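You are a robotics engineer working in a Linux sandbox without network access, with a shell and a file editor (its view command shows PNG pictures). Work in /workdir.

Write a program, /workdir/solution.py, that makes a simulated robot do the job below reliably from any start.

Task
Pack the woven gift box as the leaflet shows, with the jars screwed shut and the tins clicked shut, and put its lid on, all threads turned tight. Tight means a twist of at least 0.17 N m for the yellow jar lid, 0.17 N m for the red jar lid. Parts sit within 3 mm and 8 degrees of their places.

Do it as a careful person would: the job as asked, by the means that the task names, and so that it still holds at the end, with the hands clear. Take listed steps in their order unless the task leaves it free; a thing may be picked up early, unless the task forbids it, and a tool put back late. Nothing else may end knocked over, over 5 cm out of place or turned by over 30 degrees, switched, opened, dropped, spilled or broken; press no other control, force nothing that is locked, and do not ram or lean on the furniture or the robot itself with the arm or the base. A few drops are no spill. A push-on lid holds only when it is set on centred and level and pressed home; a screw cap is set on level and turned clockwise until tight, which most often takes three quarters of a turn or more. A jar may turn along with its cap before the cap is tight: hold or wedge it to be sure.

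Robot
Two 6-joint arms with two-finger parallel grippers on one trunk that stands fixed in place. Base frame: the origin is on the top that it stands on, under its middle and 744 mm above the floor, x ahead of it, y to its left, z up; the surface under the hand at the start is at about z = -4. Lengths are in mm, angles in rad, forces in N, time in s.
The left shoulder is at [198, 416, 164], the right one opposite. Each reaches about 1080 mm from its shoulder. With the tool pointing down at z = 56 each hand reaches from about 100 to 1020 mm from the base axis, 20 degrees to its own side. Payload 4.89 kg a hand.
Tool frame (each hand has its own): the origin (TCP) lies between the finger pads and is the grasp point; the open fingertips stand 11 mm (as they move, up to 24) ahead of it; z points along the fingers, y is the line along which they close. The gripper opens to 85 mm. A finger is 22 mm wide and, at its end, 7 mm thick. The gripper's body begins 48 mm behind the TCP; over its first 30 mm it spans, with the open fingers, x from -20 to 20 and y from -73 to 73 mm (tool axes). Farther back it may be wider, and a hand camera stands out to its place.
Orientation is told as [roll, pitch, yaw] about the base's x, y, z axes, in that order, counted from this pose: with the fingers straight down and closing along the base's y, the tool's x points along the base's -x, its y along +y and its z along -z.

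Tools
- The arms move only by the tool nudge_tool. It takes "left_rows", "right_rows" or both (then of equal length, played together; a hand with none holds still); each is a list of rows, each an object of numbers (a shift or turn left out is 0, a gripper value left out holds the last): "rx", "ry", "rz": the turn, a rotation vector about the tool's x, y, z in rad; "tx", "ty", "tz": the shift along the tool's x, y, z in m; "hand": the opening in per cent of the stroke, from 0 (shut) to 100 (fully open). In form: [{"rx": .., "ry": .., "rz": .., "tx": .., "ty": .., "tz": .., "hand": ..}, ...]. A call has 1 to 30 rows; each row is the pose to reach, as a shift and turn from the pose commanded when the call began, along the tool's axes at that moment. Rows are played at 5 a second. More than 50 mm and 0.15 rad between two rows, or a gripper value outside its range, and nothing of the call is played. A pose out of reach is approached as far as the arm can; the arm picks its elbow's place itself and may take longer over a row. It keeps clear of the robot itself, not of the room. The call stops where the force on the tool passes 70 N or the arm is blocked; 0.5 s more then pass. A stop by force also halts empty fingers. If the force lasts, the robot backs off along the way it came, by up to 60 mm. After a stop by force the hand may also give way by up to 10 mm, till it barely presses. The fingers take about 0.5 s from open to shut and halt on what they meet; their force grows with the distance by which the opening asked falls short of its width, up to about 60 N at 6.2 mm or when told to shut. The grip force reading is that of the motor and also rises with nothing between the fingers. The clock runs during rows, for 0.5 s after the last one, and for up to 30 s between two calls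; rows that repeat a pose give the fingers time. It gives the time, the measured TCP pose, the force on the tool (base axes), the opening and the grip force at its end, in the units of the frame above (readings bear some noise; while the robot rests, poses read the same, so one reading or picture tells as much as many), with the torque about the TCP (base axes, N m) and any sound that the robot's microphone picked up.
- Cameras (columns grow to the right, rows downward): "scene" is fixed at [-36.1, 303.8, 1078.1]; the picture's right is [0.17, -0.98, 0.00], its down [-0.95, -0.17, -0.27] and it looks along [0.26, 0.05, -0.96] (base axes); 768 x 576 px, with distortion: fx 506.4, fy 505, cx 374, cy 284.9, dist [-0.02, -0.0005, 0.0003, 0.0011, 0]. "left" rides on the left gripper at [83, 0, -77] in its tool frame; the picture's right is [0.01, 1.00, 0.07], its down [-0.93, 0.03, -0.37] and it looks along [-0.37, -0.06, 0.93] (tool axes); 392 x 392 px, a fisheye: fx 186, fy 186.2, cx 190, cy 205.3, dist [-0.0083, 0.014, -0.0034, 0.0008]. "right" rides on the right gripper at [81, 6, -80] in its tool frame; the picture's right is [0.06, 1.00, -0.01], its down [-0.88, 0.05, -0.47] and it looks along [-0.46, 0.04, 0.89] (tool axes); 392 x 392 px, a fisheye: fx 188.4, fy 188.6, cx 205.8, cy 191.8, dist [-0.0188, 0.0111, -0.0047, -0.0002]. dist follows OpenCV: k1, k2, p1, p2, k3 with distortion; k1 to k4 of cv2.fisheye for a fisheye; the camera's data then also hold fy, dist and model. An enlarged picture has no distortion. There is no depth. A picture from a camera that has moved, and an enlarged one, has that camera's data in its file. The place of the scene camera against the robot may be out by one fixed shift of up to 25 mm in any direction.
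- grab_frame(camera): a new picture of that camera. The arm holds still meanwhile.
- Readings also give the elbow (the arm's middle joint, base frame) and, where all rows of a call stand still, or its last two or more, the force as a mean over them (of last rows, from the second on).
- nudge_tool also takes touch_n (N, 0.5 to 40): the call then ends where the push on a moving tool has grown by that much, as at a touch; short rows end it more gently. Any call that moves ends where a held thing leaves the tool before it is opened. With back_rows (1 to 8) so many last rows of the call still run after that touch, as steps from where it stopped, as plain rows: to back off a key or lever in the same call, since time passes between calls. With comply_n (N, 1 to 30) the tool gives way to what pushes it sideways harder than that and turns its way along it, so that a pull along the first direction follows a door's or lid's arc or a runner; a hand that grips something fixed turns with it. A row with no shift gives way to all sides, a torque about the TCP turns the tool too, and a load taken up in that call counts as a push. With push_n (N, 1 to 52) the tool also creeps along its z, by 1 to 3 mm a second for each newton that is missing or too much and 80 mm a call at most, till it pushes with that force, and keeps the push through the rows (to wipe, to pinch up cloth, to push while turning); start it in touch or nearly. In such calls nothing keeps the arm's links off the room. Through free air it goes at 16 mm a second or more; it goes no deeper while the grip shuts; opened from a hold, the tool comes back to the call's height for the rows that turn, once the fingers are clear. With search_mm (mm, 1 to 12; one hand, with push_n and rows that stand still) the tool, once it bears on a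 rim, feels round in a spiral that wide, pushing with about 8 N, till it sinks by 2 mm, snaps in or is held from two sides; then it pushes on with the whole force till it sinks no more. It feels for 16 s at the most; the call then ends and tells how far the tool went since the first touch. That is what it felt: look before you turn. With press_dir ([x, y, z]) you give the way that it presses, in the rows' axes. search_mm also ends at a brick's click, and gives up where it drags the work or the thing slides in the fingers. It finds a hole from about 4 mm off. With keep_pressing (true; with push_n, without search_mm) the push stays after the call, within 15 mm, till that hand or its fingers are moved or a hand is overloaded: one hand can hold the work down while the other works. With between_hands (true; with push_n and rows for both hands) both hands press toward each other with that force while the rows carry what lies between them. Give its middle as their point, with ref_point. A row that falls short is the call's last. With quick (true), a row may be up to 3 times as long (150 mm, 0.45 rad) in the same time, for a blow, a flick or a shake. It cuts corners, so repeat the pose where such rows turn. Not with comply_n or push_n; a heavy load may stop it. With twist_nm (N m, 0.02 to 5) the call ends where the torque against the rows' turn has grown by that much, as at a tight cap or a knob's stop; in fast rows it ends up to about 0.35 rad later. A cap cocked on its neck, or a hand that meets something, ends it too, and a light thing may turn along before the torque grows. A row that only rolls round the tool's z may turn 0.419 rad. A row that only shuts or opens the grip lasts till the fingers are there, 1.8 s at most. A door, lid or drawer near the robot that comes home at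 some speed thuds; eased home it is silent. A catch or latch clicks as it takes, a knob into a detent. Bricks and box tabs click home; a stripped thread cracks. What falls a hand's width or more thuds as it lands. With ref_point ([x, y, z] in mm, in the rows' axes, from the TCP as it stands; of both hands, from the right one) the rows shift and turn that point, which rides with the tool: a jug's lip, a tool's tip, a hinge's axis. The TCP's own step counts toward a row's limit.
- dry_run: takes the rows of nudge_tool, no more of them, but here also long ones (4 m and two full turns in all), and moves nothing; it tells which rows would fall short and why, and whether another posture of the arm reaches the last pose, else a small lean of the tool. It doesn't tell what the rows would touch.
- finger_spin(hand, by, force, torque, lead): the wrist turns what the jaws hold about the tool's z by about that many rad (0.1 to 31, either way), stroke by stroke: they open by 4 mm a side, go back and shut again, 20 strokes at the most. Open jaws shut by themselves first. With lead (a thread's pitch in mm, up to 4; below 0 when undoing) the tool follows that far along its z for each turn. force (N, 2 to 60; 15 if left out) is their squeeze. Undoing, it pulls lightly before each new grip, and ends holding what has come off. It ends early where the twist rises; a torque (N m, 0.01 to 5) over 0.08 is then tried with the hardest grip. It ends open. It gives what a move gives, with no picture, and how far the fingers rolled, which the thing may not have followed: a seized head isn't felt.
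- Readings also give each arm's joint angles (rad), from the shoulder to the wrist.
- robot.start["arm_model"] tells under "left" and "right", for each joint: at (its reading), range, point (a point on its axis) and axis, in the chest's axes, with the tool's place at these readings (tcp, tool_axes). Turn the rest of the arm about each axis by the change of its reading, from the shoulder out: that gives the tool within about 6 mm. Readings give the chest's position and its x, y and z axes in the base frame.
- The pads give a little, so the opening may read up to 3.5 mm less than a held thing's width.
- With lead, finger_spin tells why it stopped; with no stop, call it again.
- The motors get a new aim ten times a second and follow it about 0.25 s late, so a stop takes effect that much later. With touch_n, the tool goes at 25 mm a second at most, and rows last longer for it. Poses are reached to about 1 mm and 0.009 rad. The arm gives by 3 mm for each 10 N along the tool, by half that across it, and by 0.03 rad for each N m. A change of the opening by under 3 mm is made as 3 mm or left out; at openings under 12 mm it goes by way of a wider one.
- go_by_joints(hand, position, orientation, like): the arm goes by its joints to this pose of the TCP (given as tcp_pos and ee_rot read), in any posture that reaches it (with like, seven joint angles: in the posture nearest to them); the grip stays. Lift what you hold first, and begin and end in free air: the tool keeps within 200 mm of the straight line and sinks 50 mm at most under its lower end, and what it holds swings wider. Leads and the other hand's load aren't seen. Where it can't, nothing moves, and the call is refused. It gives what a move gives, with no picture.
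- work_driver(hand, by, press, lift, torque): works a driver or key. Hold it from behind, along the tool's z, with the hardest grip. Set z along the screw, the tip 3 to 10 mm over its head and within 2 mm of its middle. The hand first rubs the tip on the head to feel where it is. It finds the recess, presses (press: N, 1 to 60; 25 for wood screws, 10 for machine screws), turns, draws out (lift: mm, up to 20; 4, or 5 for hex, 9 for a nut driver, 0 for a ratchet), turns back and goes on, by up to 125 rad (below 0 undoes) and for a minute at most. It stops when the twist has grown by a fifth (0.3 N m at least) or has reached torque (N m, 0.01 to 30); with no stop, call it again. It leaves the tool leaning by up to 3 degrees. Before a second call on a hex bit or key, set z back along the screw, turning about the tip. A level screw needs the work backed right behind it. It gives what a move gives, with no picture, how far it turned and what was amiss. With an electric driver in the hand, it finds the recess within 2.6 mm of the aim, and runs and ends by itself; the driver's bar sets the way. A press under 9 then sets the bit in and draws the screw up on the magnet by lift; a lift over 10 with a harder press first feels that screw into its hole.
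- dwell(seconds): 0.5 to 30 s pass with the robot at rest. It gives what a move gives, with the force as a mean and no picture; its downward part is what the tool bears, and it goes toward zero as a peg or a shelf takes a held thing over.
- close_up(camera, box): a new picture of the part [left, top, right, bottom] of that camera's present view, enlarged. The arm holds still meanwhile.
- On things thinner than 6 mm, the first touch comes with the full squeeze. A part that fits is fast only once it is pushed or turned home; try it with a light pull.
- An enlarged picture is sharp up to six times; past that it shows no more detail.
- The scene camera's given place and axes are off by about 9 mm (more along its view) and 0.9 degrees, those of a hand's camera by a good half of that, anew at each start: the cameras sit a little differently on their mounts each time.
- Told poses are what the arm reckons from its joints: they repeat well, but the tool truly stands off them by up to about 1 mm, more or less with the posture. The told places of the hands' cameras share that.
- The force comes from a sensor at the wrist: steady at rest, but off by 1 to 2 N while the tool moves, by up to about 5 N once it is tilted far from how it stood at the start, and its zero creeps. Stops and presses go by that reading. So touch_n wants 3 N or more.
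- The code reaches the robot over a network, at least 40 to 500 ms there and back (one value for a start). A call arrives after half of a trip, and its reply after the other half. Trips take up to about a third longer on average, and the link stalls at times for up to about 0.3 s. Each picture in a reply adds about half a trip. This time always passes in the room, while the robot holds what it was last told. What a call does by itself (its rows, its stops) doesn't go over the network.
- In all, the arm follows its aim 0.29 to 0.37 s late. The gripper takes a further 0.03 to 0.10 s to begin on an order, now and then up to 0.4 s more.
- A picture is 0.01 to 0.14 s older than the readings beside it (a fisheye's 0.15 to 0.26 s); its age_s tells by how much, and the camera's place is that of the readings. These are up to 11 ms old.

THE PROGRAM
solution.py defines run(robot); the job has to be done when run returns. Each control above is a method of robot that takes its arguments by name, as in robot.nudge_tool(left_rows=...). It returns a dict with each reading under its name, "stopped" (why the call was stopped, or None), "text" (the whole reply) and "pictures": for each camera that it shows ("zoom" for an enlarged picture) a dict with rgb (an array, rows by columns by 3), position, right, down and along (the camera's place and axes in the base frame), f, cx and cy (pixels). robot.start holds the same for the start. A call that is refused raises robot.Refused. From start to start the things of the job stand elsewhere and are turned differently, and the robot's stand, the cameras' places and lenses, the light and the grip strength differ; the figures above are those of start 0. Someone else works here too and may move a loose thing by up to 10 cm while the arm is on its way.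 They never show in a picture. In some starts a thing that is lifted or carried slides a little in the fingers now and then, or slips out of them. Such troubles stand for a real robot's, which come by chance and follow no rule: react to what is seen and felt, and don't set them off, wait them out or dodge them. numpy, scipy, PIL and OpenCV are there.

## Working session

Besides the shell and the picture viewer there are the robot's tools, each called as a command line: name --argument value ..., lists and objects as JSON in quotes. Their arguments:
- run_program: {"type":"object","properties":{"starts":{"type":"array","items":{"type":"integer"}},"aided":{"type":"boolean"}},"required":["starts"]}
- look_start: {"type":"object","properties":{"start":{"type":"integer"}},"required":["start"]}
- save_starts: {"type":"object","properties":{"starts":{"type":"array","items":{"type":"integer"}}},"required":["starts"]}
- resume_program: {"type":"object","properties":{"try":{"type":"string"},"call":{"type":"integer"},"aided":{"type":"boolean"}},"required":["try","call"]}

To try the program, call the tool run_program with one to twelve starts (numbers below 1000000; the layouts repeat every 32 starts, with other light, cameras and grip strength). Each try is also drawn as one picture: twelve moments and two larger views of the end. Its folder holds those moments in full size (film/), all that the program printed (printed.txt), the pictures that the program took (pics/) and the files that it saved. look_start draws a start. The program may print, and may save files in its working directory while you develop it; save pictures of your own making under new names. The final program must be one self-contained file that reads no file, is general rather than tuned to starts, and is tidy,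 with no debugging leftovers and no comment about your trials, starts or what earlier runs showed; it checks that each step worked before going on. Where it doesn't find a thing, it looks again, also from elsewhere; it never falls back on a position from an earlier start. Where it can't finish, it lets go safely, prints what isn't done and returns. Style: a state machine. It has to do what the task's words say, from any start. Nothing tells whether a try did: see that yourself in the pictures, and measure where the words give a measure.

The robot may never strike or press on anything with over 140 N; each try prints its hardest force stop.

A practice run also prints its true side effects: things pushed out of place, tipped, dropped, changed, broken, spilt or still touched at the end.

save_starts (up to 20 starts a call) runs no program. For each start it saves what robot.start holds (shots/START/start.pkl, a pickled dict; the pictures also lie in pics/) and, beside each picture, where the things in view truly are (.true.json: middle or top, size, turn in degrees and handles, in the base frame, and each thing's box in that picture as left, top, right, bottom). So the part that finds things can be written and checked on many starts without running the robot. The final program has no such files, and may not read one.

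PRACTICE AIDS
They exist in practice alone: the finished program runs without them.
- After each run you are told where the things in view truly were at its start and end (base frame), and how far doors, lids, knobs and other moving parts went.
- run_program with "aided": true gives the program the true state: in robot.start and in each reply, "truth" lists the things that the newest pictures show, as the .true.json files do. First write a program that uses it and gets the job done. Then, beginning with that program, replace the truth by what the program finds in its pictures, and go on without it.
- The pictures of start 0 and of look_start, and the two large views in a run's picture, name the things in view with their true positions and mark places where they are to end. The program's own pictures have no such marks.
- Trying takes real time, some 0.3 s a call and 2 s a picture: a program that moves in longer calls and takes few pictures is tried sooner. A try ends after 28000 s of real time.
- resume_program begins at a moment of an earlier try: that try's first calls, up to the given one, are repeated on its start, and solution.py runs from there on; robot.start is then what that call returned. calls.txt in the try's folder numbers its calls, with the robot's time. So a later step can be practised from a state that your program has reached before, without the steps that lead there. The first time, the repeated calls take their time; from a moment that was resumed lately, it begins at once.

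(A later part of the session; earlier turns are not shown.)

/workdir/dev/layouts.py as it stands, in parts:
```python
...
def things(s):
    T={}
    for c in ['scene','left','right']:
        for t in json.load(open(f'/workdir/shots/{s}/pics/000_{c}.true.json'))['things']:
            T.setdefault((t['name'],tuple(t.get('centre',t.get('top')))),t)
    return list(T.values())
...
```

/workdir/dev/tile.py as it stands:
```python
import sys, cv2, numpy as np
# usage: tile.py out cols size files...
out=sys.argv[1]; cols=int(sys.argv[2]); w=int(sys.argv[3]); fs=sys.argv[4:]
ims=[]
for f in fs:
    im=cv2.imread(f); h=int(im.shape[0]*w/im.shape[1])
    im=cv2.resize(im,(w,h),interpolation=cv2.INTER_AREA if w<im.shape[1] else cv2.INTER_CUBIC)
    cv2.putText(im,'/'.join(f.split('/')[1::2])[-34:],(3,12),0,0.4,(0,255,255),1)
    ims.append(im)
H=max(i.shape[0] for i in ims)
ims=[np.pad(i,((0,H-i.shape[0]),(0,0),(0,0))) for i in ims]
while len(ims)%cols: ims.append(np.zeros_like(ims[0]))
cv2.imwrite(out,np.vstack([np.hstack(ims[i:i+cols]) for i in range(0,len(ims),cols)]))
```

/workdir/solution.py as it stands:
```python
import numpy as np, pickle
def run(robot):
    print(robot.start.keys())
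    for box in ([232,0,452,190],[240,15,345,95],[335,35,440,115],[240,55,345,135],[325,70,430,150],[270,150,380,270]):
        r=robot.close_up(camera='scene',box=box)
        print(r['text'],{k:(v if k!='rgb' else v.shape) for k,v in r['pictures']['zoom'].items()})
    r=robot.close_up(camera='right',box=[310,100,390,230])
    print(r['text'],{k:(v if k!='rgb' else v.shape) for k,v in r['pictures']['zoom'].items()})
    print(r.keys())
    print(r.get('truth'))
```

View /workdir/v/a.png

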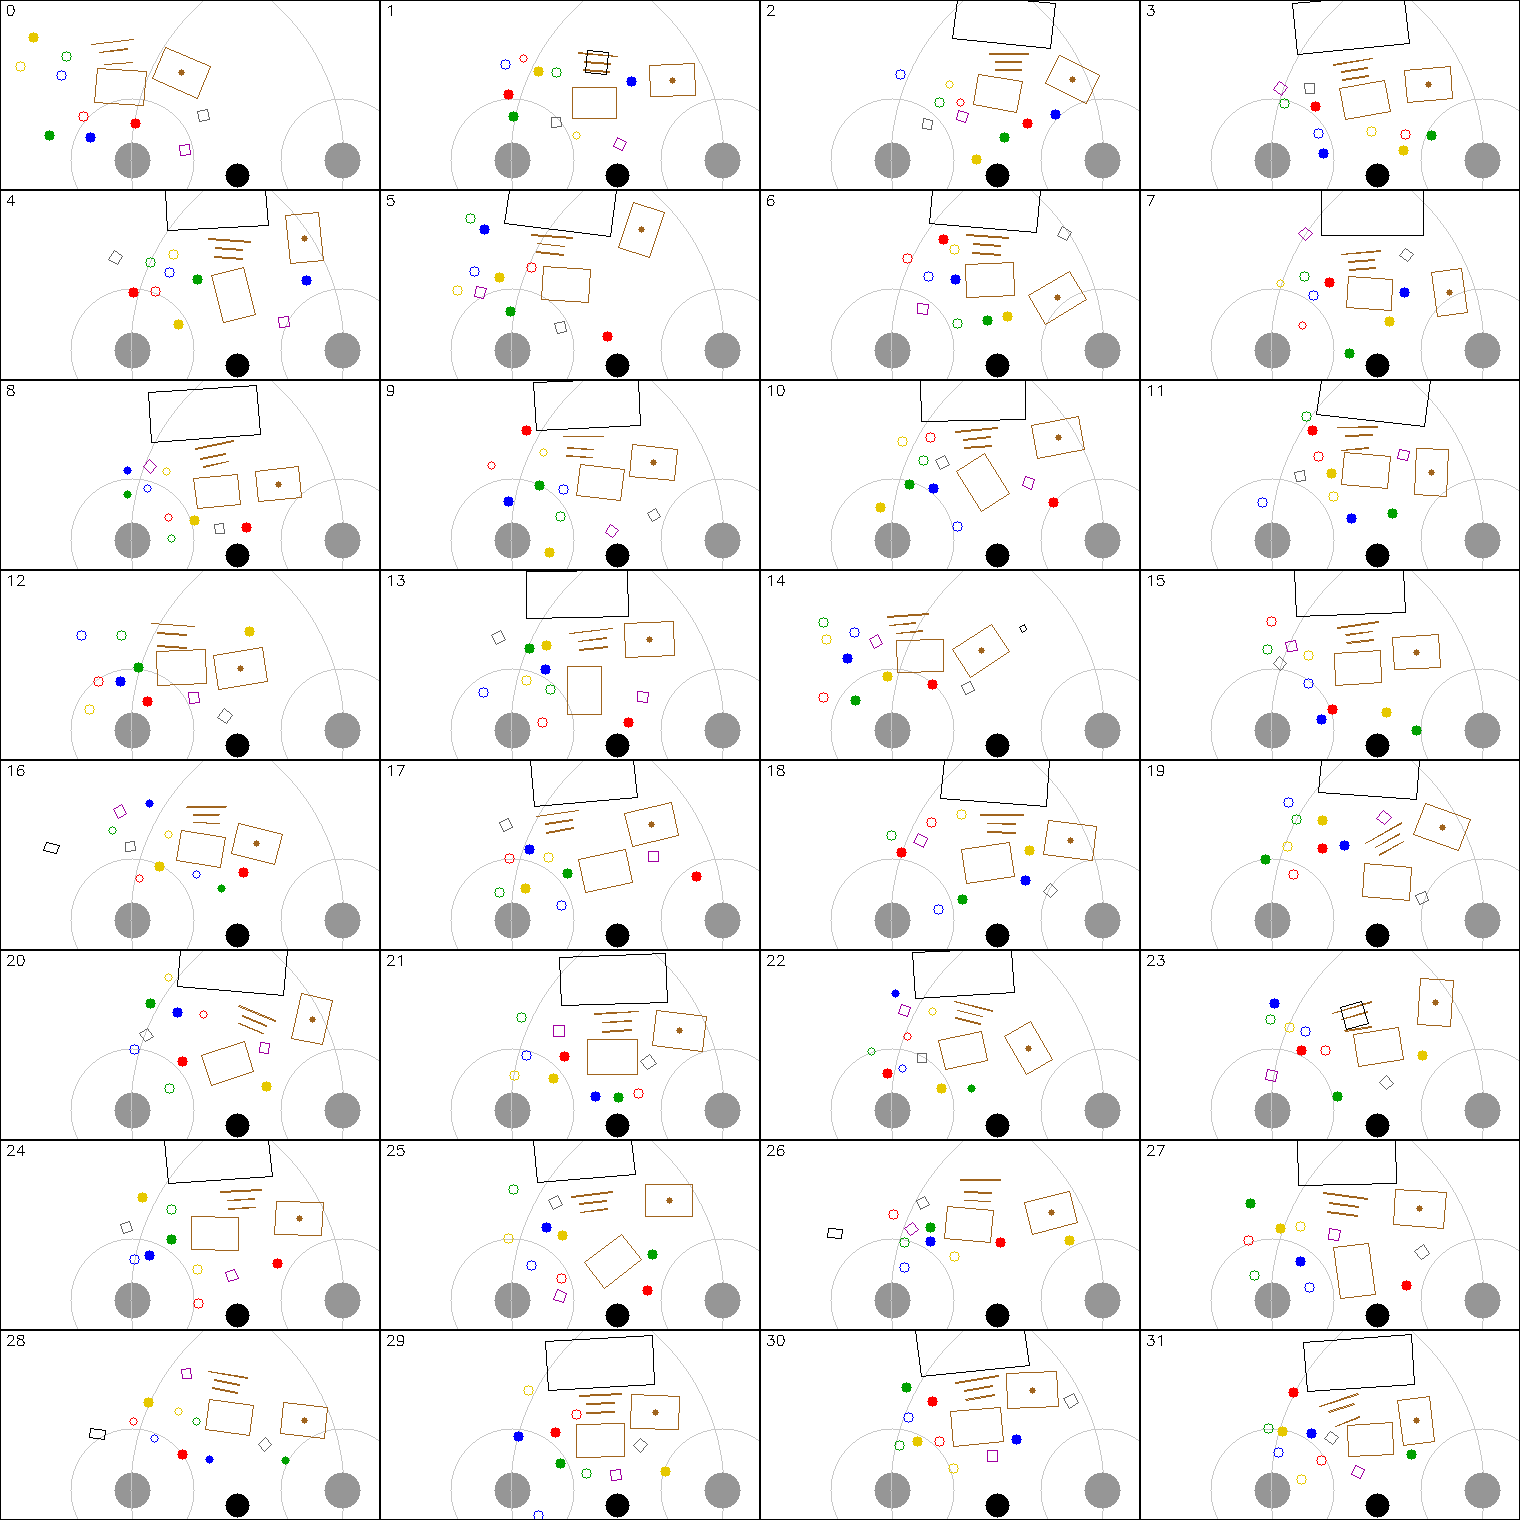

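```bash
cd /workdir && python3 -c "
import sys; sys.path.insert(0,'dev')
from layouts import *
for s in range(32):
    T=things(s); d=pickle.load(open(f'shots/{s}/start.pkl','rb'))
    print(s,[(t['centre'],t['size'],t['yaw'],t['foot_top_z']) for t in T if t['name']=='leaflet'], np.round(np.delete(d['left_joint angles'],2),1),np.round(np.delete(d['right_joint angles'],2),1))
"
```

```text
0 [] [-1.5  1.   0.4  4.5 -1.6  1.6] [0.7 0.2 1.4 1.6 1.6 0.7]
1 [] [-0.5 -0.4  1.9  1.6  1.6 -0.5] [0.7 0.1 1.5 1.7 1.6 0.7]
2 [([615.0, -26.0, 114.0], [392.0, 180.0, 248.0], -96.0, [-10.0, 238.0])] [0.  0.2 1.5 1.7 1.6 0. ] [0.3 0.1 1.6 1.7 1.6 0.3]
3 [([606.0, 106.0, 141.0], [449.0, 206.0, 283.0], -84.0, [-1.0, 282.0])] [-0.4 -0.3  1.8  1.5  1.6 -0.4] [0.4 0.4 1.4 1.7 1.6 0.4]
4 [([639.0, 83.0, 120.0], [401.0, 184.0, 253.0], -87.0, [-7.0, 246.0])] [-0.6 -0.5  2.   1.5  1.6 -0.6] [0.6 0.3 1.5 1.8 1.6 0.6]
5 [([637.0, 228.0, 133.0], [429.0, 197.0, 271.0], -97.0, [-2.0, 269.0])] [-1.5 -0.3  1.8  1.5  1.6 -1.5] [0.5 0.4 1.2 1.6 1.6 0.5]
6 [([645.0, 49.0, 135.0], [430.0, 197.0, 272.0], -95.0, [-1.0, 271.0])] [-0.5 -0.3  2.   1.7  1.6 -0.5] [0.5 0.4 1.2 1.6 1.6 0.5]
7 [([610.0, 21.0, 120.0], [407.0, 186.0, 257.0], -90.0, [-8.0, 249.0])] [-0.3 -0.1  1.8  1.7  1.6 -0.3] [0.3 0.3 1.4 1.7 1.6 0.3]
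8 [([565.0, 133.0, 132.0], [437.0, 200.0, 276.0], -86.0, [-6.0, 270.0])] [-0.7 -0.3  2.1  1.8  1.6 -0.7] [0.6 0.2 1.4 1.6 1.6 0.6]
9 [([604.0, 121.0, 131.0], [419.0, 192.0, 265.0], -87.0, [-1.0, 264.0])] [-0.7 -0.2  1.7  1.5  1.6 -0.7] [0.7 0.3 1.4 1.8 1.6 0.7]
10 [([634.0, 97.0, 129.0], [418.0, 192.0, 264.0], -89.0, [-3.0, 261.0])] [-0.2 -0.   1.6  1.6  1.6 -0.2] [0.3 0.1 1.6 1.7 1.6 0.3]
11 [([638.0, 16.0, 134.0], [435.0, 200.0, 275.0], -96.0, [-4.0, 271.0])] [-0.4 -0.1  1.8  1.7  1.6 -0.4] [0.5 0.1 1.4 1.6 1.6 0.5]
12 [] [-1.5  0.   1.7  1.7  1.6 -1.5] [0.6 0.3 1.4 1.7 1.6 0.6]
13 [([603.0, 161.0, 126.0], [406.0, 186.0, 257.0], -89.0, [-2.0, 254.0])] [-1.2 -0.3  1.8  1.5  1.6 -1.2] [0.4 0.3 1.3 1.6 1.6 0.4]
14 [] [-0.7 -0.6  2.   1.4  1.6 -0.7] [0.6 0.3 1.4 1.7 1.6 0.6]
15 [([621.0, 110.0, 135.0], [435.0, 200.0, 275.0], -88.0, [-3.0, 272.0])] [-0.9 -0.3  1.9  1.6  1.6 -0.9] [0.6 0.3 1.5 1.8 1.6 0.6]
16 [] [-0.9 -0.1  1.8  1.6  1.6 -0.9] [0.7 0.1 1.5 1.6 1.6 0.7]
17 [([628.0, 134.0, 125.0], [411.0, 189.0, 260.0], -85.0, [-5.0, 255.0])] [-0.5 -0.2  2.   1.8  1.6 -0.5] [0.5 0.2 1.5 1.7 1.6 0.5]
18 [([626.0, 9.0, 125.0], [424.0, 194.0, 268.0], -94.0, [-9.0, 259.0])] [-0.4 -0.1  1.9  1.8  1.6 -0.4] [0.4 0.3 1.4 1.7 1.6 0.4]
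19 [([645.0, 34.0, 120.0], [391.0, 179.0, 247.0], -94.0, [-3.0, 244.0])] [-0.2  0.1  1.7  1.8  1.6 -0.2] [0.2 0.4 1.4 1.8 1.6 0.2]
20 [([633.0, 20.0, 125.0], [425.0, 195.0, 268.0], -95.0, [-10.0, 259.0])] [-0.6 -0.   1.9  1.8  1.6 -0.6] [0.6 0.2 1.5 1.7 1.6 0.6]
21 [([581.0, 17.0, 126.0], [424.0, 195.0, 268.0], -88.0, [-8.0, 259.0])] [0.2 0.  1.8 1.8 1.6 0.2] [0.1 0.1 1.5 1.6 1.6 0.1]
22 [([609.0, 136.0, 116.0], [396.0, 182.0, 250.0], -87.0, [-9.0, 241.0])] [-0.6  0.   1.6  1.6  1.6 -0.6] [0.6 0.3 1.5 1.8 1.6 0.6]
23 [] [-0.6 -0.1  1.8  1.7  1.6 -0.6] [0.7 0.1 1.5 1.6 1.6 0.7]
24 [([636.0, 76.0, 130.0], [417.0, 191.0, 264.0], -86.0, [-2.0, 262.0])] [-0.6  0.   1.7  1.7  1.6 -0.6] [0.6 0.2 1.5 1.8 1.6 0.6]
25 [([636.0, 131.0, 123.0], [392.0, 180.0, 248.0], -85.0, [-1.0, 247.0])] [-0.3 -0.2  1.8  1.6  1.6 -0.3] [0.6 0.2 1.5 1.7 1.6 0.6]
26 [] [-0.6 -0.4  2.2  1.7  1.6 -0.6] [0.5 0.2 1.4 1.6 1.6 0.6]
27 [([611.0, 122.0, 122.0], [390.0, 179.0, 246.0], -89.0, [-1.0, 246.0])] [-1.2 -0.2  1.8  1.5  1.6 -1.2] [0.4 0.3 1.3 1.5 1.6 0.4]
28 [] [-0.5 -0.2  2.   1.7  1.6 -0.5] [0.7 0.1 1.5 1.6 1.6 0.7]
29 [([567.0, 69.0, 126.0], [428.0, 196.0, 270.0], -87.0, [-9.0, 261.0])] [-0.1 -0.3  1.9  1.6  1.6 -0.1] [0.4 0.3 1.6 1.8 1.6 0.4]
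30 [([636.0, 100.0, 132.0], [435.0, 200.0, 275.0], -84.0, [-6.0, 269.0])] [-0.2  0.2  1.5  1.6  1.6 -0.2] [0.3 0.2 1.5 1.7 1.6 0.3]
31 [([567.0, 73.0, 132.0], [432.0, 198.0, 273.0], -86.0, [-4.0, 268.0])] [-0.6 -0.2  2.   1.8  1.6 -0.6] [0.6 0.3 1.5 1.8 1.6 0.6]
```

```bash
mkdir -p /workdir/dev/src /workdir/dev/exp && cd /workdir && cat > dev/exp/base0.py <<'EOF'
import numpy as np, cv2, pickle, time
from scipy.spatial.transform import Rotation as Rot
DOWN=np.diag([-1.,1.,-1.])
def down(yaw,tilt=0.,roll=0.):
    return Rot.from_euler('z',yaw).as_matrix()@Rot.from_euler('xy',[roll,tilt]).as_matrix()@DOWN
class Bot:
    def __init__(s,robot):
        s.r=robot; s.st=dict(robot.start); s.pics=[]
    def up(s,r):
        s.st.update(r); return r
    def pose(s,h):
        return np.array(s.st[h+'_tcp_pos']),Rot.from_euler('xyz',s.st[h+'_ee_rot']).as_matrix()@DOWN
    def move(s,h,P,R=None,hand=None,step=45,**kw):
        p0,R0=s.pose(h); R=R0 if R is None else R
        t=R0.T@(np.array(P)-p0); w=Rot.from_matrix(R0.T@R).as_rotvec()
        n=int(max(np.linalg.norm(t)/step,np.linalg.norm(w)/0.14))+1
        rows=[]
        for i in range(1,n+1):
            a=i/n; row=dict(zip(('tx','ty','tz','rx','ry','rz'),map(float,[*(t*a/1000),*(w*a)])))
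            if hand is not None: row['hand']=hand/85*100
            rows.append(row)
        t0=time.time()
        r=s.up(s.r.nudge_tool(**{h+'_rows':rows},**kw))
        p1,R1=s.pose(h)
        print('move',h,np.round(P,1),'n',n,'err',np.round(p1-P,2),np.round(Rot.from_matrix(R1@R.T).as_rotvec(),4),'clock',r['clock'],r['stopped'],'F',r[h+'_contact_force'],'w',r[h+'_grip_width'],r[h+'_gripper_force'],'real %.1f'%(time.time()-t0),list(r['pictures']))
        return r
    def shot(s,h,box=None,tag=''):
        t0=time.time()
        r=s.r.grab_frame(camera=h) if box is None else s.r.close_up(camera=h,box=[int(b) for b in box])
        p=dict(list(r['pictures'].values())[0]); p['tag']=tag; p['hand']=h; p['truth']=r.get('truth')
        if h!='scene': p['tcp'],p['R']=s.pose(h); p['open']=s.st[h+'_grip_width']
        s.pics.append(p); print('shot',len(s.pics)-1,tag,'f',p['f'],'real %.1f'%(time.time()-t0))
        return p
    def zoom(s,h,X,size,tag=''):
        p=s.r.start['pictures'][h]; P0=np.array(s.r.start[h+'_tcp_pos']); R0=Rot.from_euler('xyz',s.r.start[h+'_ee_rot']).as_matrix()@DOWN
        P,R=s.pose(h); C=P+R@R0.T@(p['position']-P0); A=R@R0.T@np.array([p['right'],p['down'],p['along']]).T
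        v=A.T@(np.array(X)-C); th=np.arccos(v[2]/np.linalg.norm(v)); uv=v[:2]/np.linalg.norm(v[:2])*th*p['f']+[p['cx'],p['cy']]
        k=size/2/np.linalg.norm(v)*p['f']
        return s.shot(h,np.clip([*(uv-k),*(uv+k)],0,391),tag)
    def save(s):
        pickle.dump(s.pics,open('pics.pkl','wb'))
EOF
cat > dev/exp/e1.py <<'EOF'
def run(robot):
    b=Bot(robot); T={t['name']:t for t in robot.start['truth']}
    r=b.move('right',[450,-450,350]); print(r['text']); print(r.keys())
    c=np.array(T['woven gift box']['centre'])
    b.move('left',[c[0],c[1],300]); b.move('left',[c[0],c[1],300],down(0))
    r=robot.grab_frame(camera='left'); print(r['text'],r.keys())
    b.shot('left'); b.shot('left',[0,0,392,392]); b.shot('left',[60,60,332,332]); b.shot('left',[150,100,250,200])
    for yaw in (0,-1.2,-2.4,-1.2,0.8,1.8):
        b.move('left',[c[0],c[1],150],down(yaw)); b.move('left',[c[0],c[1],150],down(yaw)); b.shot('left'); b.zoom('left',c,230)
    for w in (60,40,20,0,85):
        b.move('left',[c[0],c[1],150],down(1.8),hand=w); b.shot('left')
    for d in (0.3,0.6,0.9,0.6,0.3,0):
        b.move('left',[c[0]+d,c[1],150],down(1.8))
    r=robot.dwell(seconds=1); print(r['text'])
    print(robot.dry_run(left_rows=[{'tx':0.3},{'ty':0.9}])['text'])
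    b.save()
EOF
cat dev/exp/base0.py dev/exp/e1.py > solution.py
```

```text
(no output)
```

run_program --starts '[2]' --aided true

```text
start 2: the program ran to its end; ended at 41 s after 50 calls; force stops 0; side effects: none; picture: runs/005_start2/film.png
truly, at the start (base frame, mm): woven gift box middle [327.0, -1.0, 14.0], turned -100.0 degrees; woven lid middle [383.0, -301.0, 30.0], turned 64.0 degrees; long divider middle [484.0, -45.0, 15.0], turned 90.0 degrees; short divider middle [420.0, -45.0, 15.0], turned 90.0 degrees; short divider middle [452.0, -45.0, 15.0], turned 90.0 degrees; yellow turmeric jar middle [62.0, 86.0, 24.0], turned 78.0 degrees; red ginger jar middle [205.0, -121.0, 24.0], turned 45.0 degrees; green fingerroot tin middle [149.0, -29.0, 24.0], turned 5.0 degrees; blue galangal tin middle [242.0, -233.0, 24.0], turned 179.0 degrees; purple tea carton middle [234.0, 141.0, 26.0], turned 74.0 degrees; white tea carton middle [203.0, 280.0, 26.0], turned 83.0 degrees; yellow jar lid middle [363.0, 193.0, -2.0], turned -113.0 degrees; red jar lid middle [292.0, 148.0, -2.0], turned -177.0 degrees; green tin lid middle [291.0, 232.0, -2.0], turned 158.0 degrees; blue tin lid middle [403.0, 388.0, -2.0], turned -83.0 degrees; leaflet middle [615.0, -26.0, 114.0], turned -96.0 degrees
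truly, at the end (base frame, mm): woven gift box middle [327.0, -1.0, 14.0], turned -100.0 degrees; woven lid middle [383.0, -301.0, 30.0], turned 64.0 degrees; long divider middle [484.0, -45.0, 15.0], turned 90.0 degrees; short divider middle [420.0, -45.0, 15.0], turned 90.0 degrees; short divider middle [452.0, -45.0, 15.0], turned 90.0 degrees; yellow turmeric jar middle [62.0, 86.0, 24.0], turned 78.0 degrees; red ginger jar middle [205.0, -121.0, 24.0], turned 45.0 degrees; green fingerroot tin middle [149.0, -29.0, 24.0], turned 5.0 degrees; blue galangal tin middle [242.0, -233.0, 24.0], turned 179.0 degrees; purple tea carton middle [234.0, 141.0, 26.0], turned 74.0 degrees; white tea carton middle [203.0, 280.0, 26.0], turned 83.0 degrees; yellow jar lid middle [363.0, 193.0, -2.0], turned -113.0 degrees; red jar lid middle [292.0, 148.0, -2.0], turned -177.0 degrees; green tin lid middle [291.0, 232.0, -2.0], turned 158.0 degrees; blue tin lid middle [403.0, 388.0, -2.0], turned -83.0 degrees; slotted holder middle [452.0, -45.0, -1.0], turned -90.0 degrees
2 ] clock 29.0 None F [-0.1, 0.1, -0.1] w 60.3 0.2 real 0.6 []
shot 16  f 198.5 real 0.5
move left [327.  -1. 150.] n 1 err [-0.1  0.7 -1. ] [-0.0056  0.0018  0.006 ] clock 30.0 None F [0.2, 0.1, 0.0] w 40.3 0.1 real 0.6 []
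shot 17  f 198.5 real 0.8
move left [327.  -1. 150.] n 1 err [-0.1 -0.4  0.8] [ 0.0029  0.0007 -0.002 ] clock 31.0 None F [-0.1, 0.1, -0.3] w 20.4 0.3 real 0.6 []
shot 18  f 198.5 real 0.5
move left [327.  -1. 150.] n 1 err [ 0.   0.6 -0.5] [ 0.0029  0.0007 -0.002 ] clock 32.7 None F [-0.3, 0.1, -0.6] w 0.0 67.7 real 1.1 []
shot 19  f 198.5 real 0.6
move left [327.  -1. 150.] n 1 err [-0.3  0.   0.3] [-0.0039 -0.005   0.007 ] clock 33.9 None F [0.1, 0.3, -0.3] w 85.1 0.1 real 0.7 []
shot 20  f 198.5 real 0.5
move left [327.3  -1.  150. ] n 1 err [ 0.5 -0.2  0.1] [-0.004   0.0042 -0.004 ] clock 34.9 None F [-0.7, 0.1, 0.0] w 85.1 0.1 real 0.5 []
move left [327.6  -1.  150. ] n 1 err [ 0.2 -0.2  0.1] [ 0.004  -0.0042 -0.004 ] clock 35.8 None F [-0.1, 0.5, -0.1] w 85.1 0.0 real 0.5 []
move left [327.9  -1.  150. ] n 1 err [-0.2 -0.3  0.1] [0.004 0.005 0.004] clock 36.7 None F [-0.6, 0.5, -0.3] w 85.1 0.1 real 0.7 []
move left [327.6  -1.  150. ] n 1 err [-0.1  0.8  0. ] [-0.0039 -0.005   0.005 ] clock 37.6 None F [-0.3, 0.4, -0.4] w 85.1 0.0 real 0.5 []
move left [327.3  -1.  150. ] n 1 err [ 0.4 -0.4 -0.1] [ 0.0034  0.0028 -0.006 ] clock 38.5 None F [-0.3, 0.2, 0.0] w 85.1 0.1 real 0.5 []
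move left [327.  -1. 150.] n 1 err [-0.2 -0.4  0.1] [ 0.0015  0.0024 -0.004 ] clock 39.5 None F [-0.1, 0.5, -0.5] w 85.1 0.1 real 0.5 []
clock: 41.0
left_tcp_pos: [326.9, -1.4, 150.1]
left_ee_rot: [0.002, -0.002, 1.796]
left_contact_force: [-0.3, 0.1, -0.2]
left_mean force: [-0.04, 0.35, -0.27]
left_ft_torque: [-0.02, -0.03, 0.01]
left_grip_width: 85.1
left_gripper_force: 0.0
left_joint angles: [0.735, 0.096, 0.0, 1.993, 2.087, 1.571, 2.529]
left_elbow: [85.9, 386.9, 587.0]
right_tcp_pos: [449.9, -449.9, 349.8]
right_ee_rot: [0.0, 0.0, 0.0]
right_contact_force: [0.0, 0.2, -0.7]
right_mean force: [0.08, 0.22, -0.6]
right_ft_torque: [-0.03, 0.03, 0.0]
right_grip_width: 85.1
right_gripper_force: 0.1
right_joint angles: [-0.426, -0.297, 0.0, 1.813, 1.517, 1.571, -0.426]
right_elbow: [-50.0, -362.1, 570.1]
chest position: [-0.0, -0.1, 164.1]
chest axes: [[1.0, 0.0, 0.0], [0.0, 1.0, 0.0], [0.0, 0.0, 1.0]]
left hand would fall short: row 2 (row 2: the arm would meet the other arm; short by 824.0 mm and 0.0 rad; another posture of the arm reaches the last pose)
```

```bash
cd /workdir; d=$(ls -d runs/* | tail -1); ls $d; cut -c1-220 $d/printed.txt
```

```text
calls.txt
film
film.png
pics
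pics.pkl
printed.txt
solution.py
move right [ 450 -450  350] n 7 err [-0.3  0.8 -0.1] [ 0.003 -0.002  0.   ] clock 2.1 None F [-0.1, 0.0, -0.6] w 85.1 0.0 real 1.4 []
clock: 2.1
left_tcp_pos: [623.2, 280.4, 301.4]
left_ee_rot: [0.0, 0.0, 0.0]
left_contact_force: [-0.5, 0.0, 0.5]
left_ft_torque: [-0.02, -0.07, -0.01]
left_grip_width: 85.1
left_gripper_force: 0.0
left_joint angles: [0.009, 0.176, 0.0, 1.494, 1.67, 1.571, 0.009]
left_elbow: [135.1, 412.1, 582.0]
right_tcp_pos: [449.7, -449.2, 349.9]
right_ee_rot: [0.003, -0.004, 0.0]
right_contact_force: [-0.1, 0.0, -0.6]
right_ft_torque: [-0.02, 0.0, -0.01]
right_grip_width: 85.1
right_gripper_force: 0.0
right_joint angles: [-0.428, -0.298, 0.0, 1.813, 1.517, 1.567, -0.428]
right_elbow: [-50.9, -362.0, 570.0]
right joints allow a turn about the tool's z of: [3.491, -2.618]
chest position: [-0.0, -0.1, 164.1]
chest axes: [[1.0, -0.0001, 0.0], [0.0001, 1.0, 0.0], [0.0, 0.0, 1.0]]
dict_keys(['stopped', 'text', 'clock', 'left_tcp_pos', 'left_ee_rot', 'left_contact_force', 'left_ft_torque', 'left_grip_width', 'left_gripper_force', 'left_joint angles', 'left_elbow', 'right_tcp_pos', 'right_ee_rot', '
move left [327.  -1. 300.] n 10 err [-0.2  0.   0.3] [ 0.004 -0.002  0.   ] clock 4.8 None F [0.0, -0.1, 0.1] w 85.1 0.0 real 1.9 []
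move left [327.  -1. 300.] n 1 err [0.3 0.4 0.3] [0. 0. 0.] clock 5.7 None F [0.1, 0.0, -0.3] w 85.1 0.1 real 0.6 []
taken dict_keys(['stopped', 'text', 'taken', 'truth', 'pictures'])
shot 0  f 198.5 real 0.5
shot 1  f 91.4 real 0.4
shot 2  f 192.7 real 0.3
shot 3  f 689.8 real 0.3
move left [327.  -1. 150.] n 4 err [-0.2 -0.8 -0.8] [-0.006  0.005  0.   ] clock 7.8 None F [-0.2, 0.0, 0.2] w 85.1 0.2 real 0.9 []
move left [327.  -1. 150.] n 1 err [-0.1  0.3  0.7] [ 0.002 -0.005  0.   ] clock 8.7 None F [0.2, 0.4, 0.2] w 85.1 0.0 real 0.6 []
shot 4  f 198.5 real 0.5
shot 5  f 306.6 real 0.4
move left [327.  -1. 150.] n 9 err [0.1 0.1 0.4] [-0.0007  0.0019 -0.003 ] clock 11.4 None F [-0.7, 0.0, -0.2] w 85.1 0.0 real 1.6 []
move left [327.  -1. 150.] n 1 err [ 0.   0.3 -0.7] [-0.0007  0.0019 -0.001 ] clock 12.3 None F [-0.3, -0.2, -0.1] w 85.1 0.1 real 0.9 []
shot 6  f 198.5 real 0.5
shot 7  f 305.5 real 0.4
move left [327.  -1. 150.] n 9 err [ 0.  -0.9  0.3] [0.0015 0.0014 0.004 ] clock 15.1 None F [-0.2, 0.6, 0.0] w 85.1 0.1 real 1.7 []
move left [327.  -1. 150.] n 1 err [-0.2  0.2  0.2] [0.0001 0.0028 0.006 ] clock 16.0 None F [-0.1, 0.6, -0.1] w 85.1 0.1 real 0.6 []
shot 8  f 198.5 real 0.5
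shot 9  f 307.4 real 0.4
move left [327.  -1. 150.] n 9 err [-0.1  0.2  0. ] [-0.0008 -0.0035 -0.002 ] clock 18.7 None F [0.0, 0.2, -0.2] w 85.1 0.0 real 1.7 []
move left [327.  -1. 150.] n 1 err [-0.1  0.2  0. ] [ 0.0014 -0.0037 -0.006 ] clock 19.6 None F [-0.1, 0.5, -0.1] w 85.1 0.0 real 0.8 []
shot 10  f 198.5 real 0.5
shot 11  f 305.5 real 0.4
move left [327.  -1. 150.] n 15 err [-0.1 -0.3 -0.3] [ 0.0014 -0.0014  0.001 ] clock 23.6 None F [-0.1, 0.1, -0.2] w 85.1 0.2 real 2.4 []
move left [327.  -1. 150.] n 1 err [-0.1 -0.3 -0.3] [ 0.0007 -0.0007  0.    ] clock 24.5 None F [-0.4, 0.6, 0.0] w 85.1 0.1 real 0.6 []
shot 12  f 198.5 real 0.9
shot 13  f 305.5 real 0.4
move left [327.  -1. 150.] n 8 err [1.  0.6 0.4] [-0.0058  0.0028 -0.    ] clock 27.0 None F [-0.2, 0.2, -0.2] w 85.1 0.0 real 1.4 []
move left [327.  -1. 150.] n 1 err [-0.2 -0.6  0.3] [ 0.0029  0.0007 -0.002 ] clock 27.9 None F [0.3, 0.0, -0.2] w 85.1 0.1 real 0.6 []
shot 14  f 198.5 real 0.7
shot 15  f 305.5 real 0.4
move left [327.  -1. 150.] n 1 err [-0.3 -0.6  0.2] [ 0.0029  0.0007 -0.002 ] clock 29.0 None F [-0.1, 0.1, -0.1] w 60.3 0.2 real 0.6 []
shot 16  f 198.5 real 0.5
move left [327.  -1. 150.] n 1 err [-0.1  0.7 -1. ] [-0.0056  0.0018  0.006 ] clock 30.0 None F [0.2, 0.1, 0.0] w 40.3 0.1 real 0.6 []
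shot 17  f 198.5 real 0.8
move left [327.  -1. 150.] n 1 err [-0.1 -0.4  0.8] [ 0.0029  0.0007 -0.002 ] clock 31.0 None F [-0.1, 0.1, -0.3] w 20.4 0.3 real 0.6 []
shot 18  f 198.5 real 0.5
move left [327.  -1. 150.] n 1 err [ 0.   0.6 -0.5] [ 0.0029  0.0007 -0.002 ] clock 32.7 None F [-0.3, 0.1, -0.6] w 0.0 67.7 real 1.1 []
shot 19  f 198.5 real 0.6
move left [327.  -1. 150.] n 1 err [-0.3  0.   0.3] [-0.0039 -0.005   0.007 ] clock 33.9 None F [0.1, 0.3, -0.3] w 85.1 0.1 real 0.7 []
shot 20  f 198.5 real 0.5
move left [327.3  -1.  150. ] n 1 err [ 0.5 -0.2  0.1] [-0.004   0.0042 -0.004 ] clock 34.9 None F [-0.7, 0.1, 0.0] w 85.1 0.1 real 0.5 []
move left [327.6  -1.  150. ] n 1 err [ 0.2 -0.2  0.1] [ 0.004  -0.0042 -0.004 ] clock 35.8 None F [-0.1, 0.5, -0.1] w 85.1 0.0 real 0.5 []
move left [327.9  -1.  150. ] n 1 err [-0.2 -0.3  0.1] [0.004 0.005 0.004] clock 36.7 None F [-0.6, 0.5, -0.3] w 85.1 0.1 real 0.7 []
move left [327.6  -1.  150. ] n 1 err [-0.1  0.8  0. ] [-0.0039 -0.005   0.005 ] clock 37.6 None F [-0.3, 0.4, -0.4] w 85.1 0.0 real 0.5 []
move left [327.3  -1.  150. ] n 1 err [ 0.4 -0.4 -0.1] [ 0.0034  0.0028 -0.006 ] clock 38.5 None F [-0.3, 0.2, 0.0] w 85.1 0.1 real 0.5 []
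move left [327.  -1. 150.] n 1 err [-0.2 -0.4  0.1] [ 0.0015  0.0024 -0.004 ] clock 39.5 None F [-0.1, 0.5, -0.5] w 85.1 0.1 real 0.5 []
clock: 41.0
left_tcp_pos: [326.9, -1.4, 150.1]
left_ee_rot: [0.002, -0.002, 1.796]
left_contact_force: [-0.3, 0.1, -0.2]
left_mean force: [-0.04, 0.35, -0.27]
left_ft_torque: [-0.02, -0.03, 0.01]
left_grip_width: 85.1
left_gripper_force: 0.0
left_joint angles: [0.735, 0.096, 0.0, 1.993, 2.087, 1.571, 2.529]
left_elbow: [85.9, 386.9, 587.0]
right_tcp_pos: [449.9, -449.9, 349.8]
right_ee_rot: [0.0, 0.0, 0.0]
right_contact_force: [0.0, 0.2, -0.7]
right_mean force: [0.08, 0.22, -0.6]
right_ft_torque: [-0.03, 0.03, 0.0]
right_grip_width: 85.1
right_gripper_force: 0.1
right_joint angles: [-0.426, -0.297, 0.0, 1.813, 1.517, 1.571, -0.426]
right_elbow: [-50.0, -362.1, 570.1]
chest position: [-0.0, -0.1, 164.1]
chest axes: [[1.0, 0.0, 0.0], [0.0, 1.0, 0.0], [0.0, 0.0, 1.0]]
left hand would fall short: row 2 (row 2: the arm would meet the other arm; short by 824.0 mm and 0.0 rad; another posture of the arm reaches the last pose)
```

```bash
cd /workdir; d=runs/005_start2; ls $d/pics | grep png | tr '\n' ' '; python3 dev/tile.py v/a.png 4 392 $(ls $d/pics/*.png | tail -n +5 | head -20)
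cat > dev/exp/e2.py <<'EOF'
import sys
def run(robot):
    sys.stdout=open('log.txt','w',buffering=1)
    def n(rows,**k):
        r=robot.nudge_tool(left_rows=rows,**k); print(rows[-1],len(rows),k,r['left_tcp_pos'],r['left_ee_rot'],r['clock'])
    for i in range(3): n([{'tx':0}])
    for i in range(12): n([{'tx':0.0002}])
    for i in range(3): n([{'tx':0}])
    for i in range(10): n([{'rz':0.002}])
    for i in range(6): n([{'rx':0.002}])
    for i in range(6): n([{'tz':0.01}])
    for i in range(6): n([{'tz':-0.01}]*3)
    for i in range(4): n([{'tz':0.01}],touch_n=5)
    for i in range(4): n([{'tz':-0.001*k} for k in range(1,11)])
    for i in range(3): n([{'hand':50+10*i}])
EOF
cat dev/exp/base0.py dev/exp/e2.py > solution.py
```

```text
000_left.png 000_right.png 000_scene.png 005_left.png 006_left.png 007_zoom.png 008_zoom.png 009_zoom.png 012_left.png 013_zoom.png 017_left.png 018_zoom.png 021_left.png 022_zoom.png 026_left.png 027_zoom.png 031_left.png 032_zoom.png 035_left.png 036_zoom.png 038_left.png 041_left.png 043_left.png 045_left.png 047_left.png 
```

View /workdir/v/a.png

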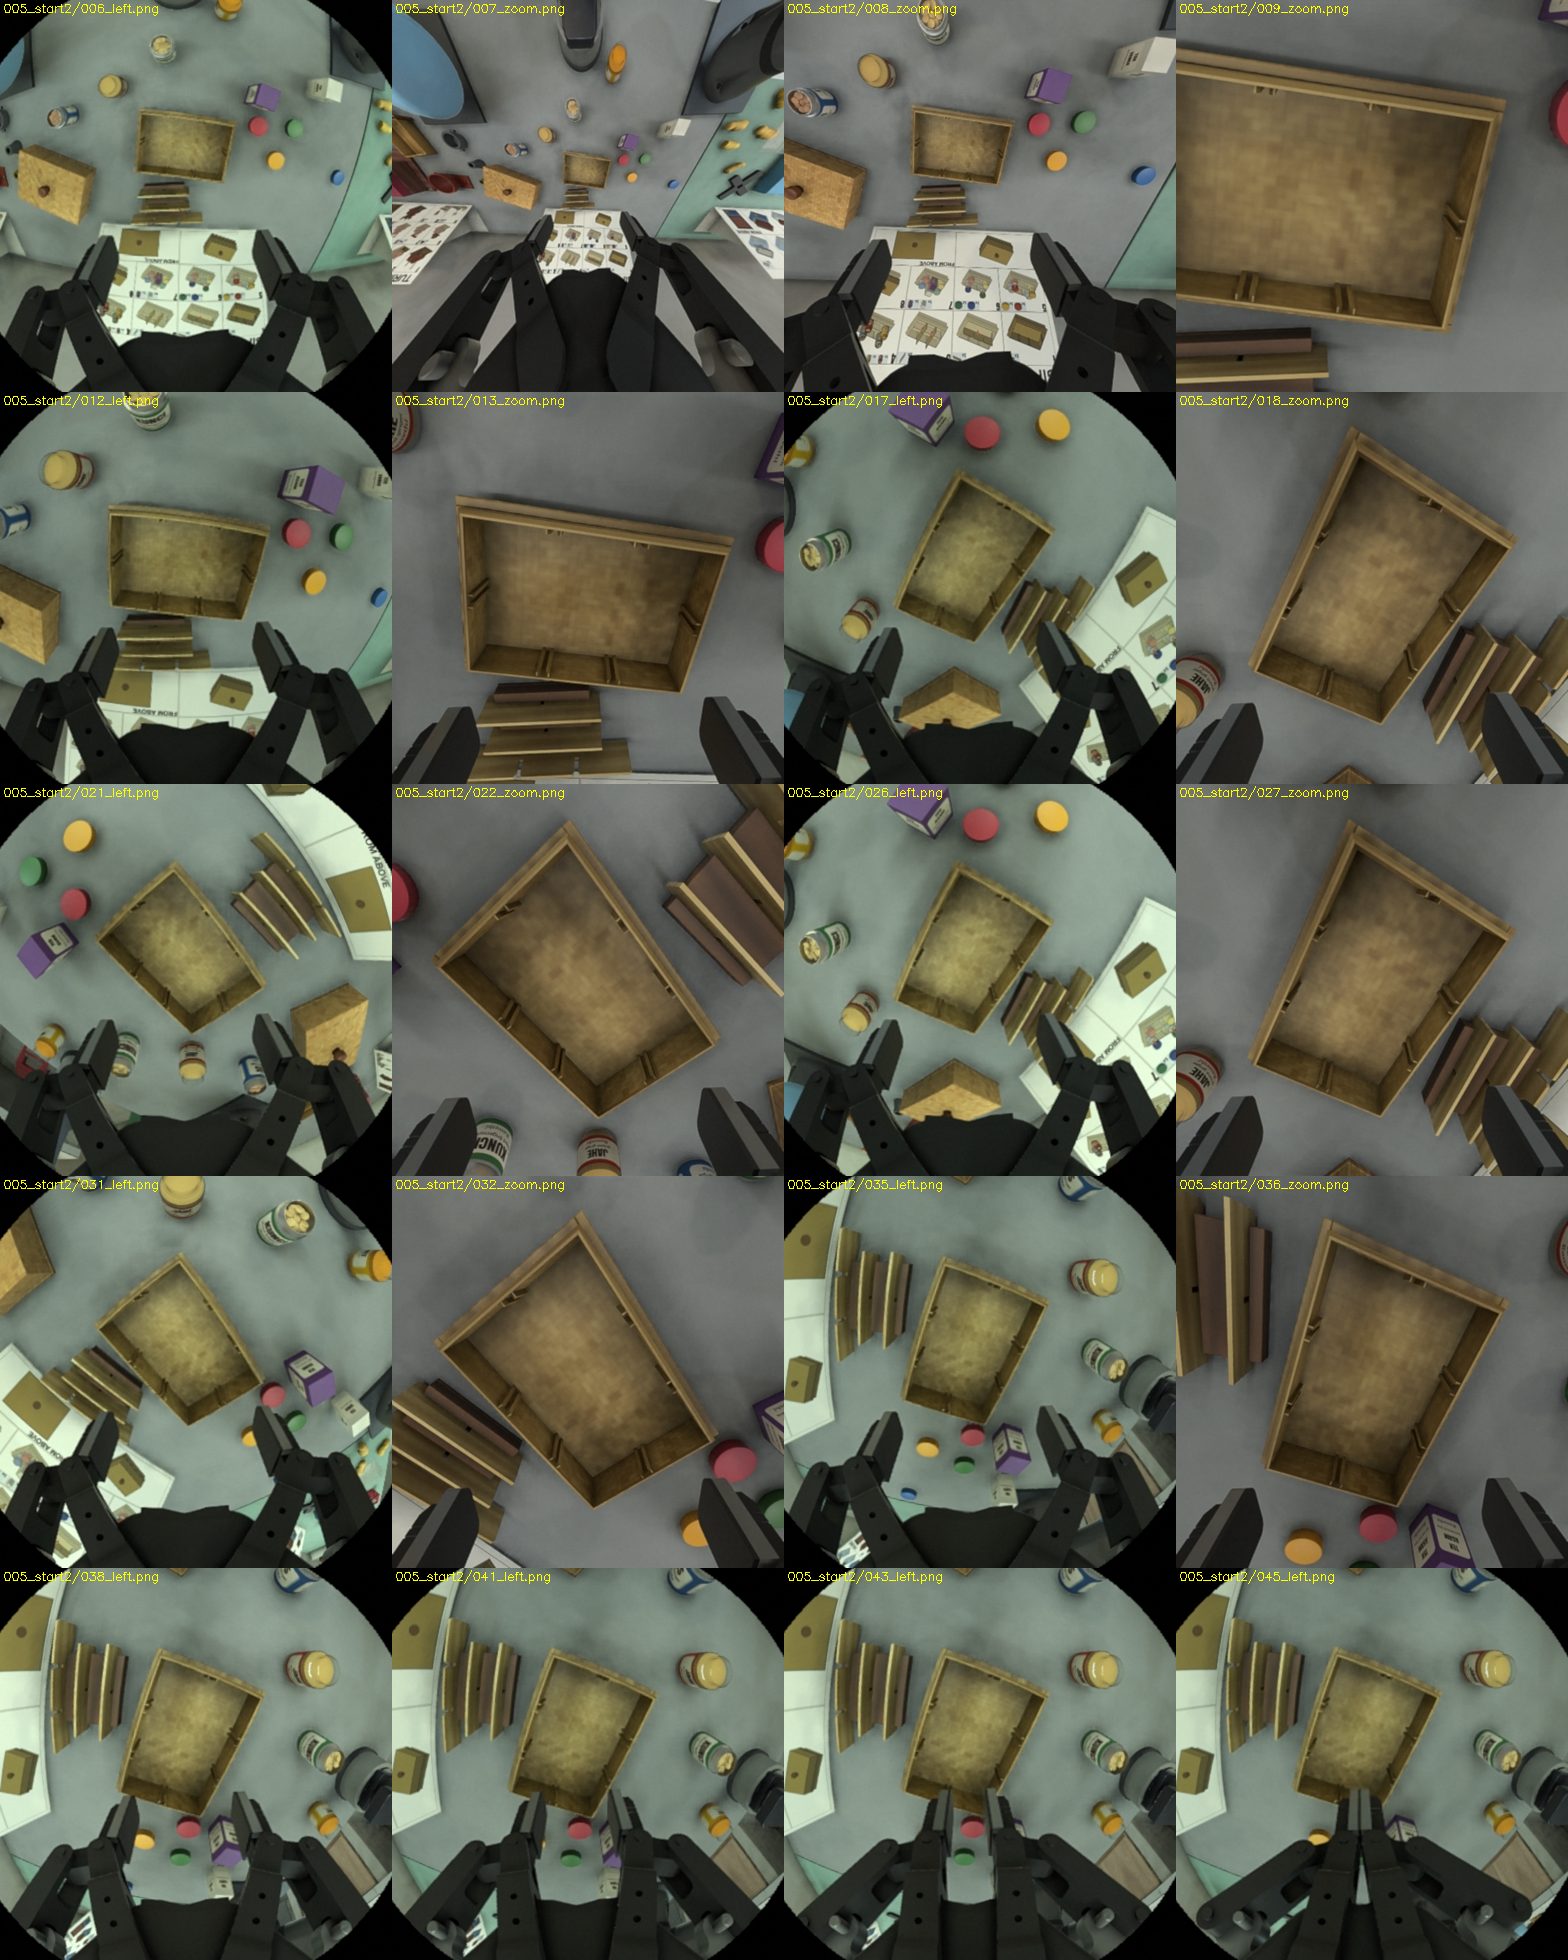

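run_program --starts '[1]' --aided true

```text
start 1: the program ran to its end; ended at 68 s after 57 calls; force stops 0; side effects: none; picture: runs/006_start1/film.png
truly, at the start (base frame, mm): woven gift box middle [288.0, 92.0, 20.0], turned -90.0 degrees; woven lid middle [379.0, -220.0, 36.0], turned -88.0 degrees; long divider middle [481.0, 78.0, 21.0], turned 85.0 degrees; short divider middle [417.0, 84.0, 21.0], turned 85.0 degrees; short divider middle [449.0, 81.0, 21.0], turned 85.0 degrees; yellow turmeric jar middle [413.0, 318.0, 30.0], turned 138.0 degrees; red ginger jar middle [321.0, 435.0, 30.0], turned 138.0 degrees; green fingerroot tin middle [234.0, 415.0, 30.0], turned -148.0 degrees; blue galangal tin middle [373.0, -55.0, 30.0], turned -145.0 degrees; white tea carton middle [211.0, 245.0, 31.0], turned -87.0 degrees; purple tea carton middle [123.0, -10.0, 31.0], turned 63.0 degrees; yellow jar lid middle [160.0, 166.0, 3.0], turned -64.0 degrees; red jar lid middle [466.0, 376.0, 3.0], turned -145.0 degrees; green tin lid middle [412.0, 245.0, 3.0], turned 170.0 degrees; blue tin lid middle [444.0, 449.0, 3.0], turned -25.0 degrees; slotted holder middle [449.0, 81.0, 5.0], turned -95.0 degrees
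truly, at the end (base frame, mm): woven gift box middle [288.0, 92.0, 20.0], turned -90.0 degrees; woven lid middle [379.0, -220.0, 36.0], turned -88.0 degrees; long divider middle [481.0, 78.0, 21.0], turned 85.0 degrees; short divider middle [417.0, 84.0, 21.0], turned 85.0 degrees; short divider middle [449.0, 81.0, 21.0], turned 85.0 degrees; yellow turmeric jar middle [413.0, 318.0, 30.0], turned 138.0 degrees; red ginger jar middle [321.0, 435.0, 30.0], turned 138.0 degrees; green fingerroot tin middle [234.0, 415.0, 30.0], turned -148.0 degrees; blue galangal tin middle [373.0, -55.0, 30.0], turned -145.0 degrees; white tea carton middle [211.0, 245.0, 31.0], turned -87.0 degrees; purple tea carton middle [123.0, -10.0, 31.0], turned 63.0 degrees; yellow jar lid middle [160.0, 166.0, 3.0], turned -64.0 degrees; red jar lid middle [466.0, 376.0, 3.0], turned -145.0 degrees; green tin lid middle [412.0, 245.0, 3.0], turned 170.0 degrees; blue tin lid middle [444.0, 449.0, 3.0], turned -25.0 degrees; slotted holder middle [449.0, 81.0, 5.0], turned -95.0 degrees
```

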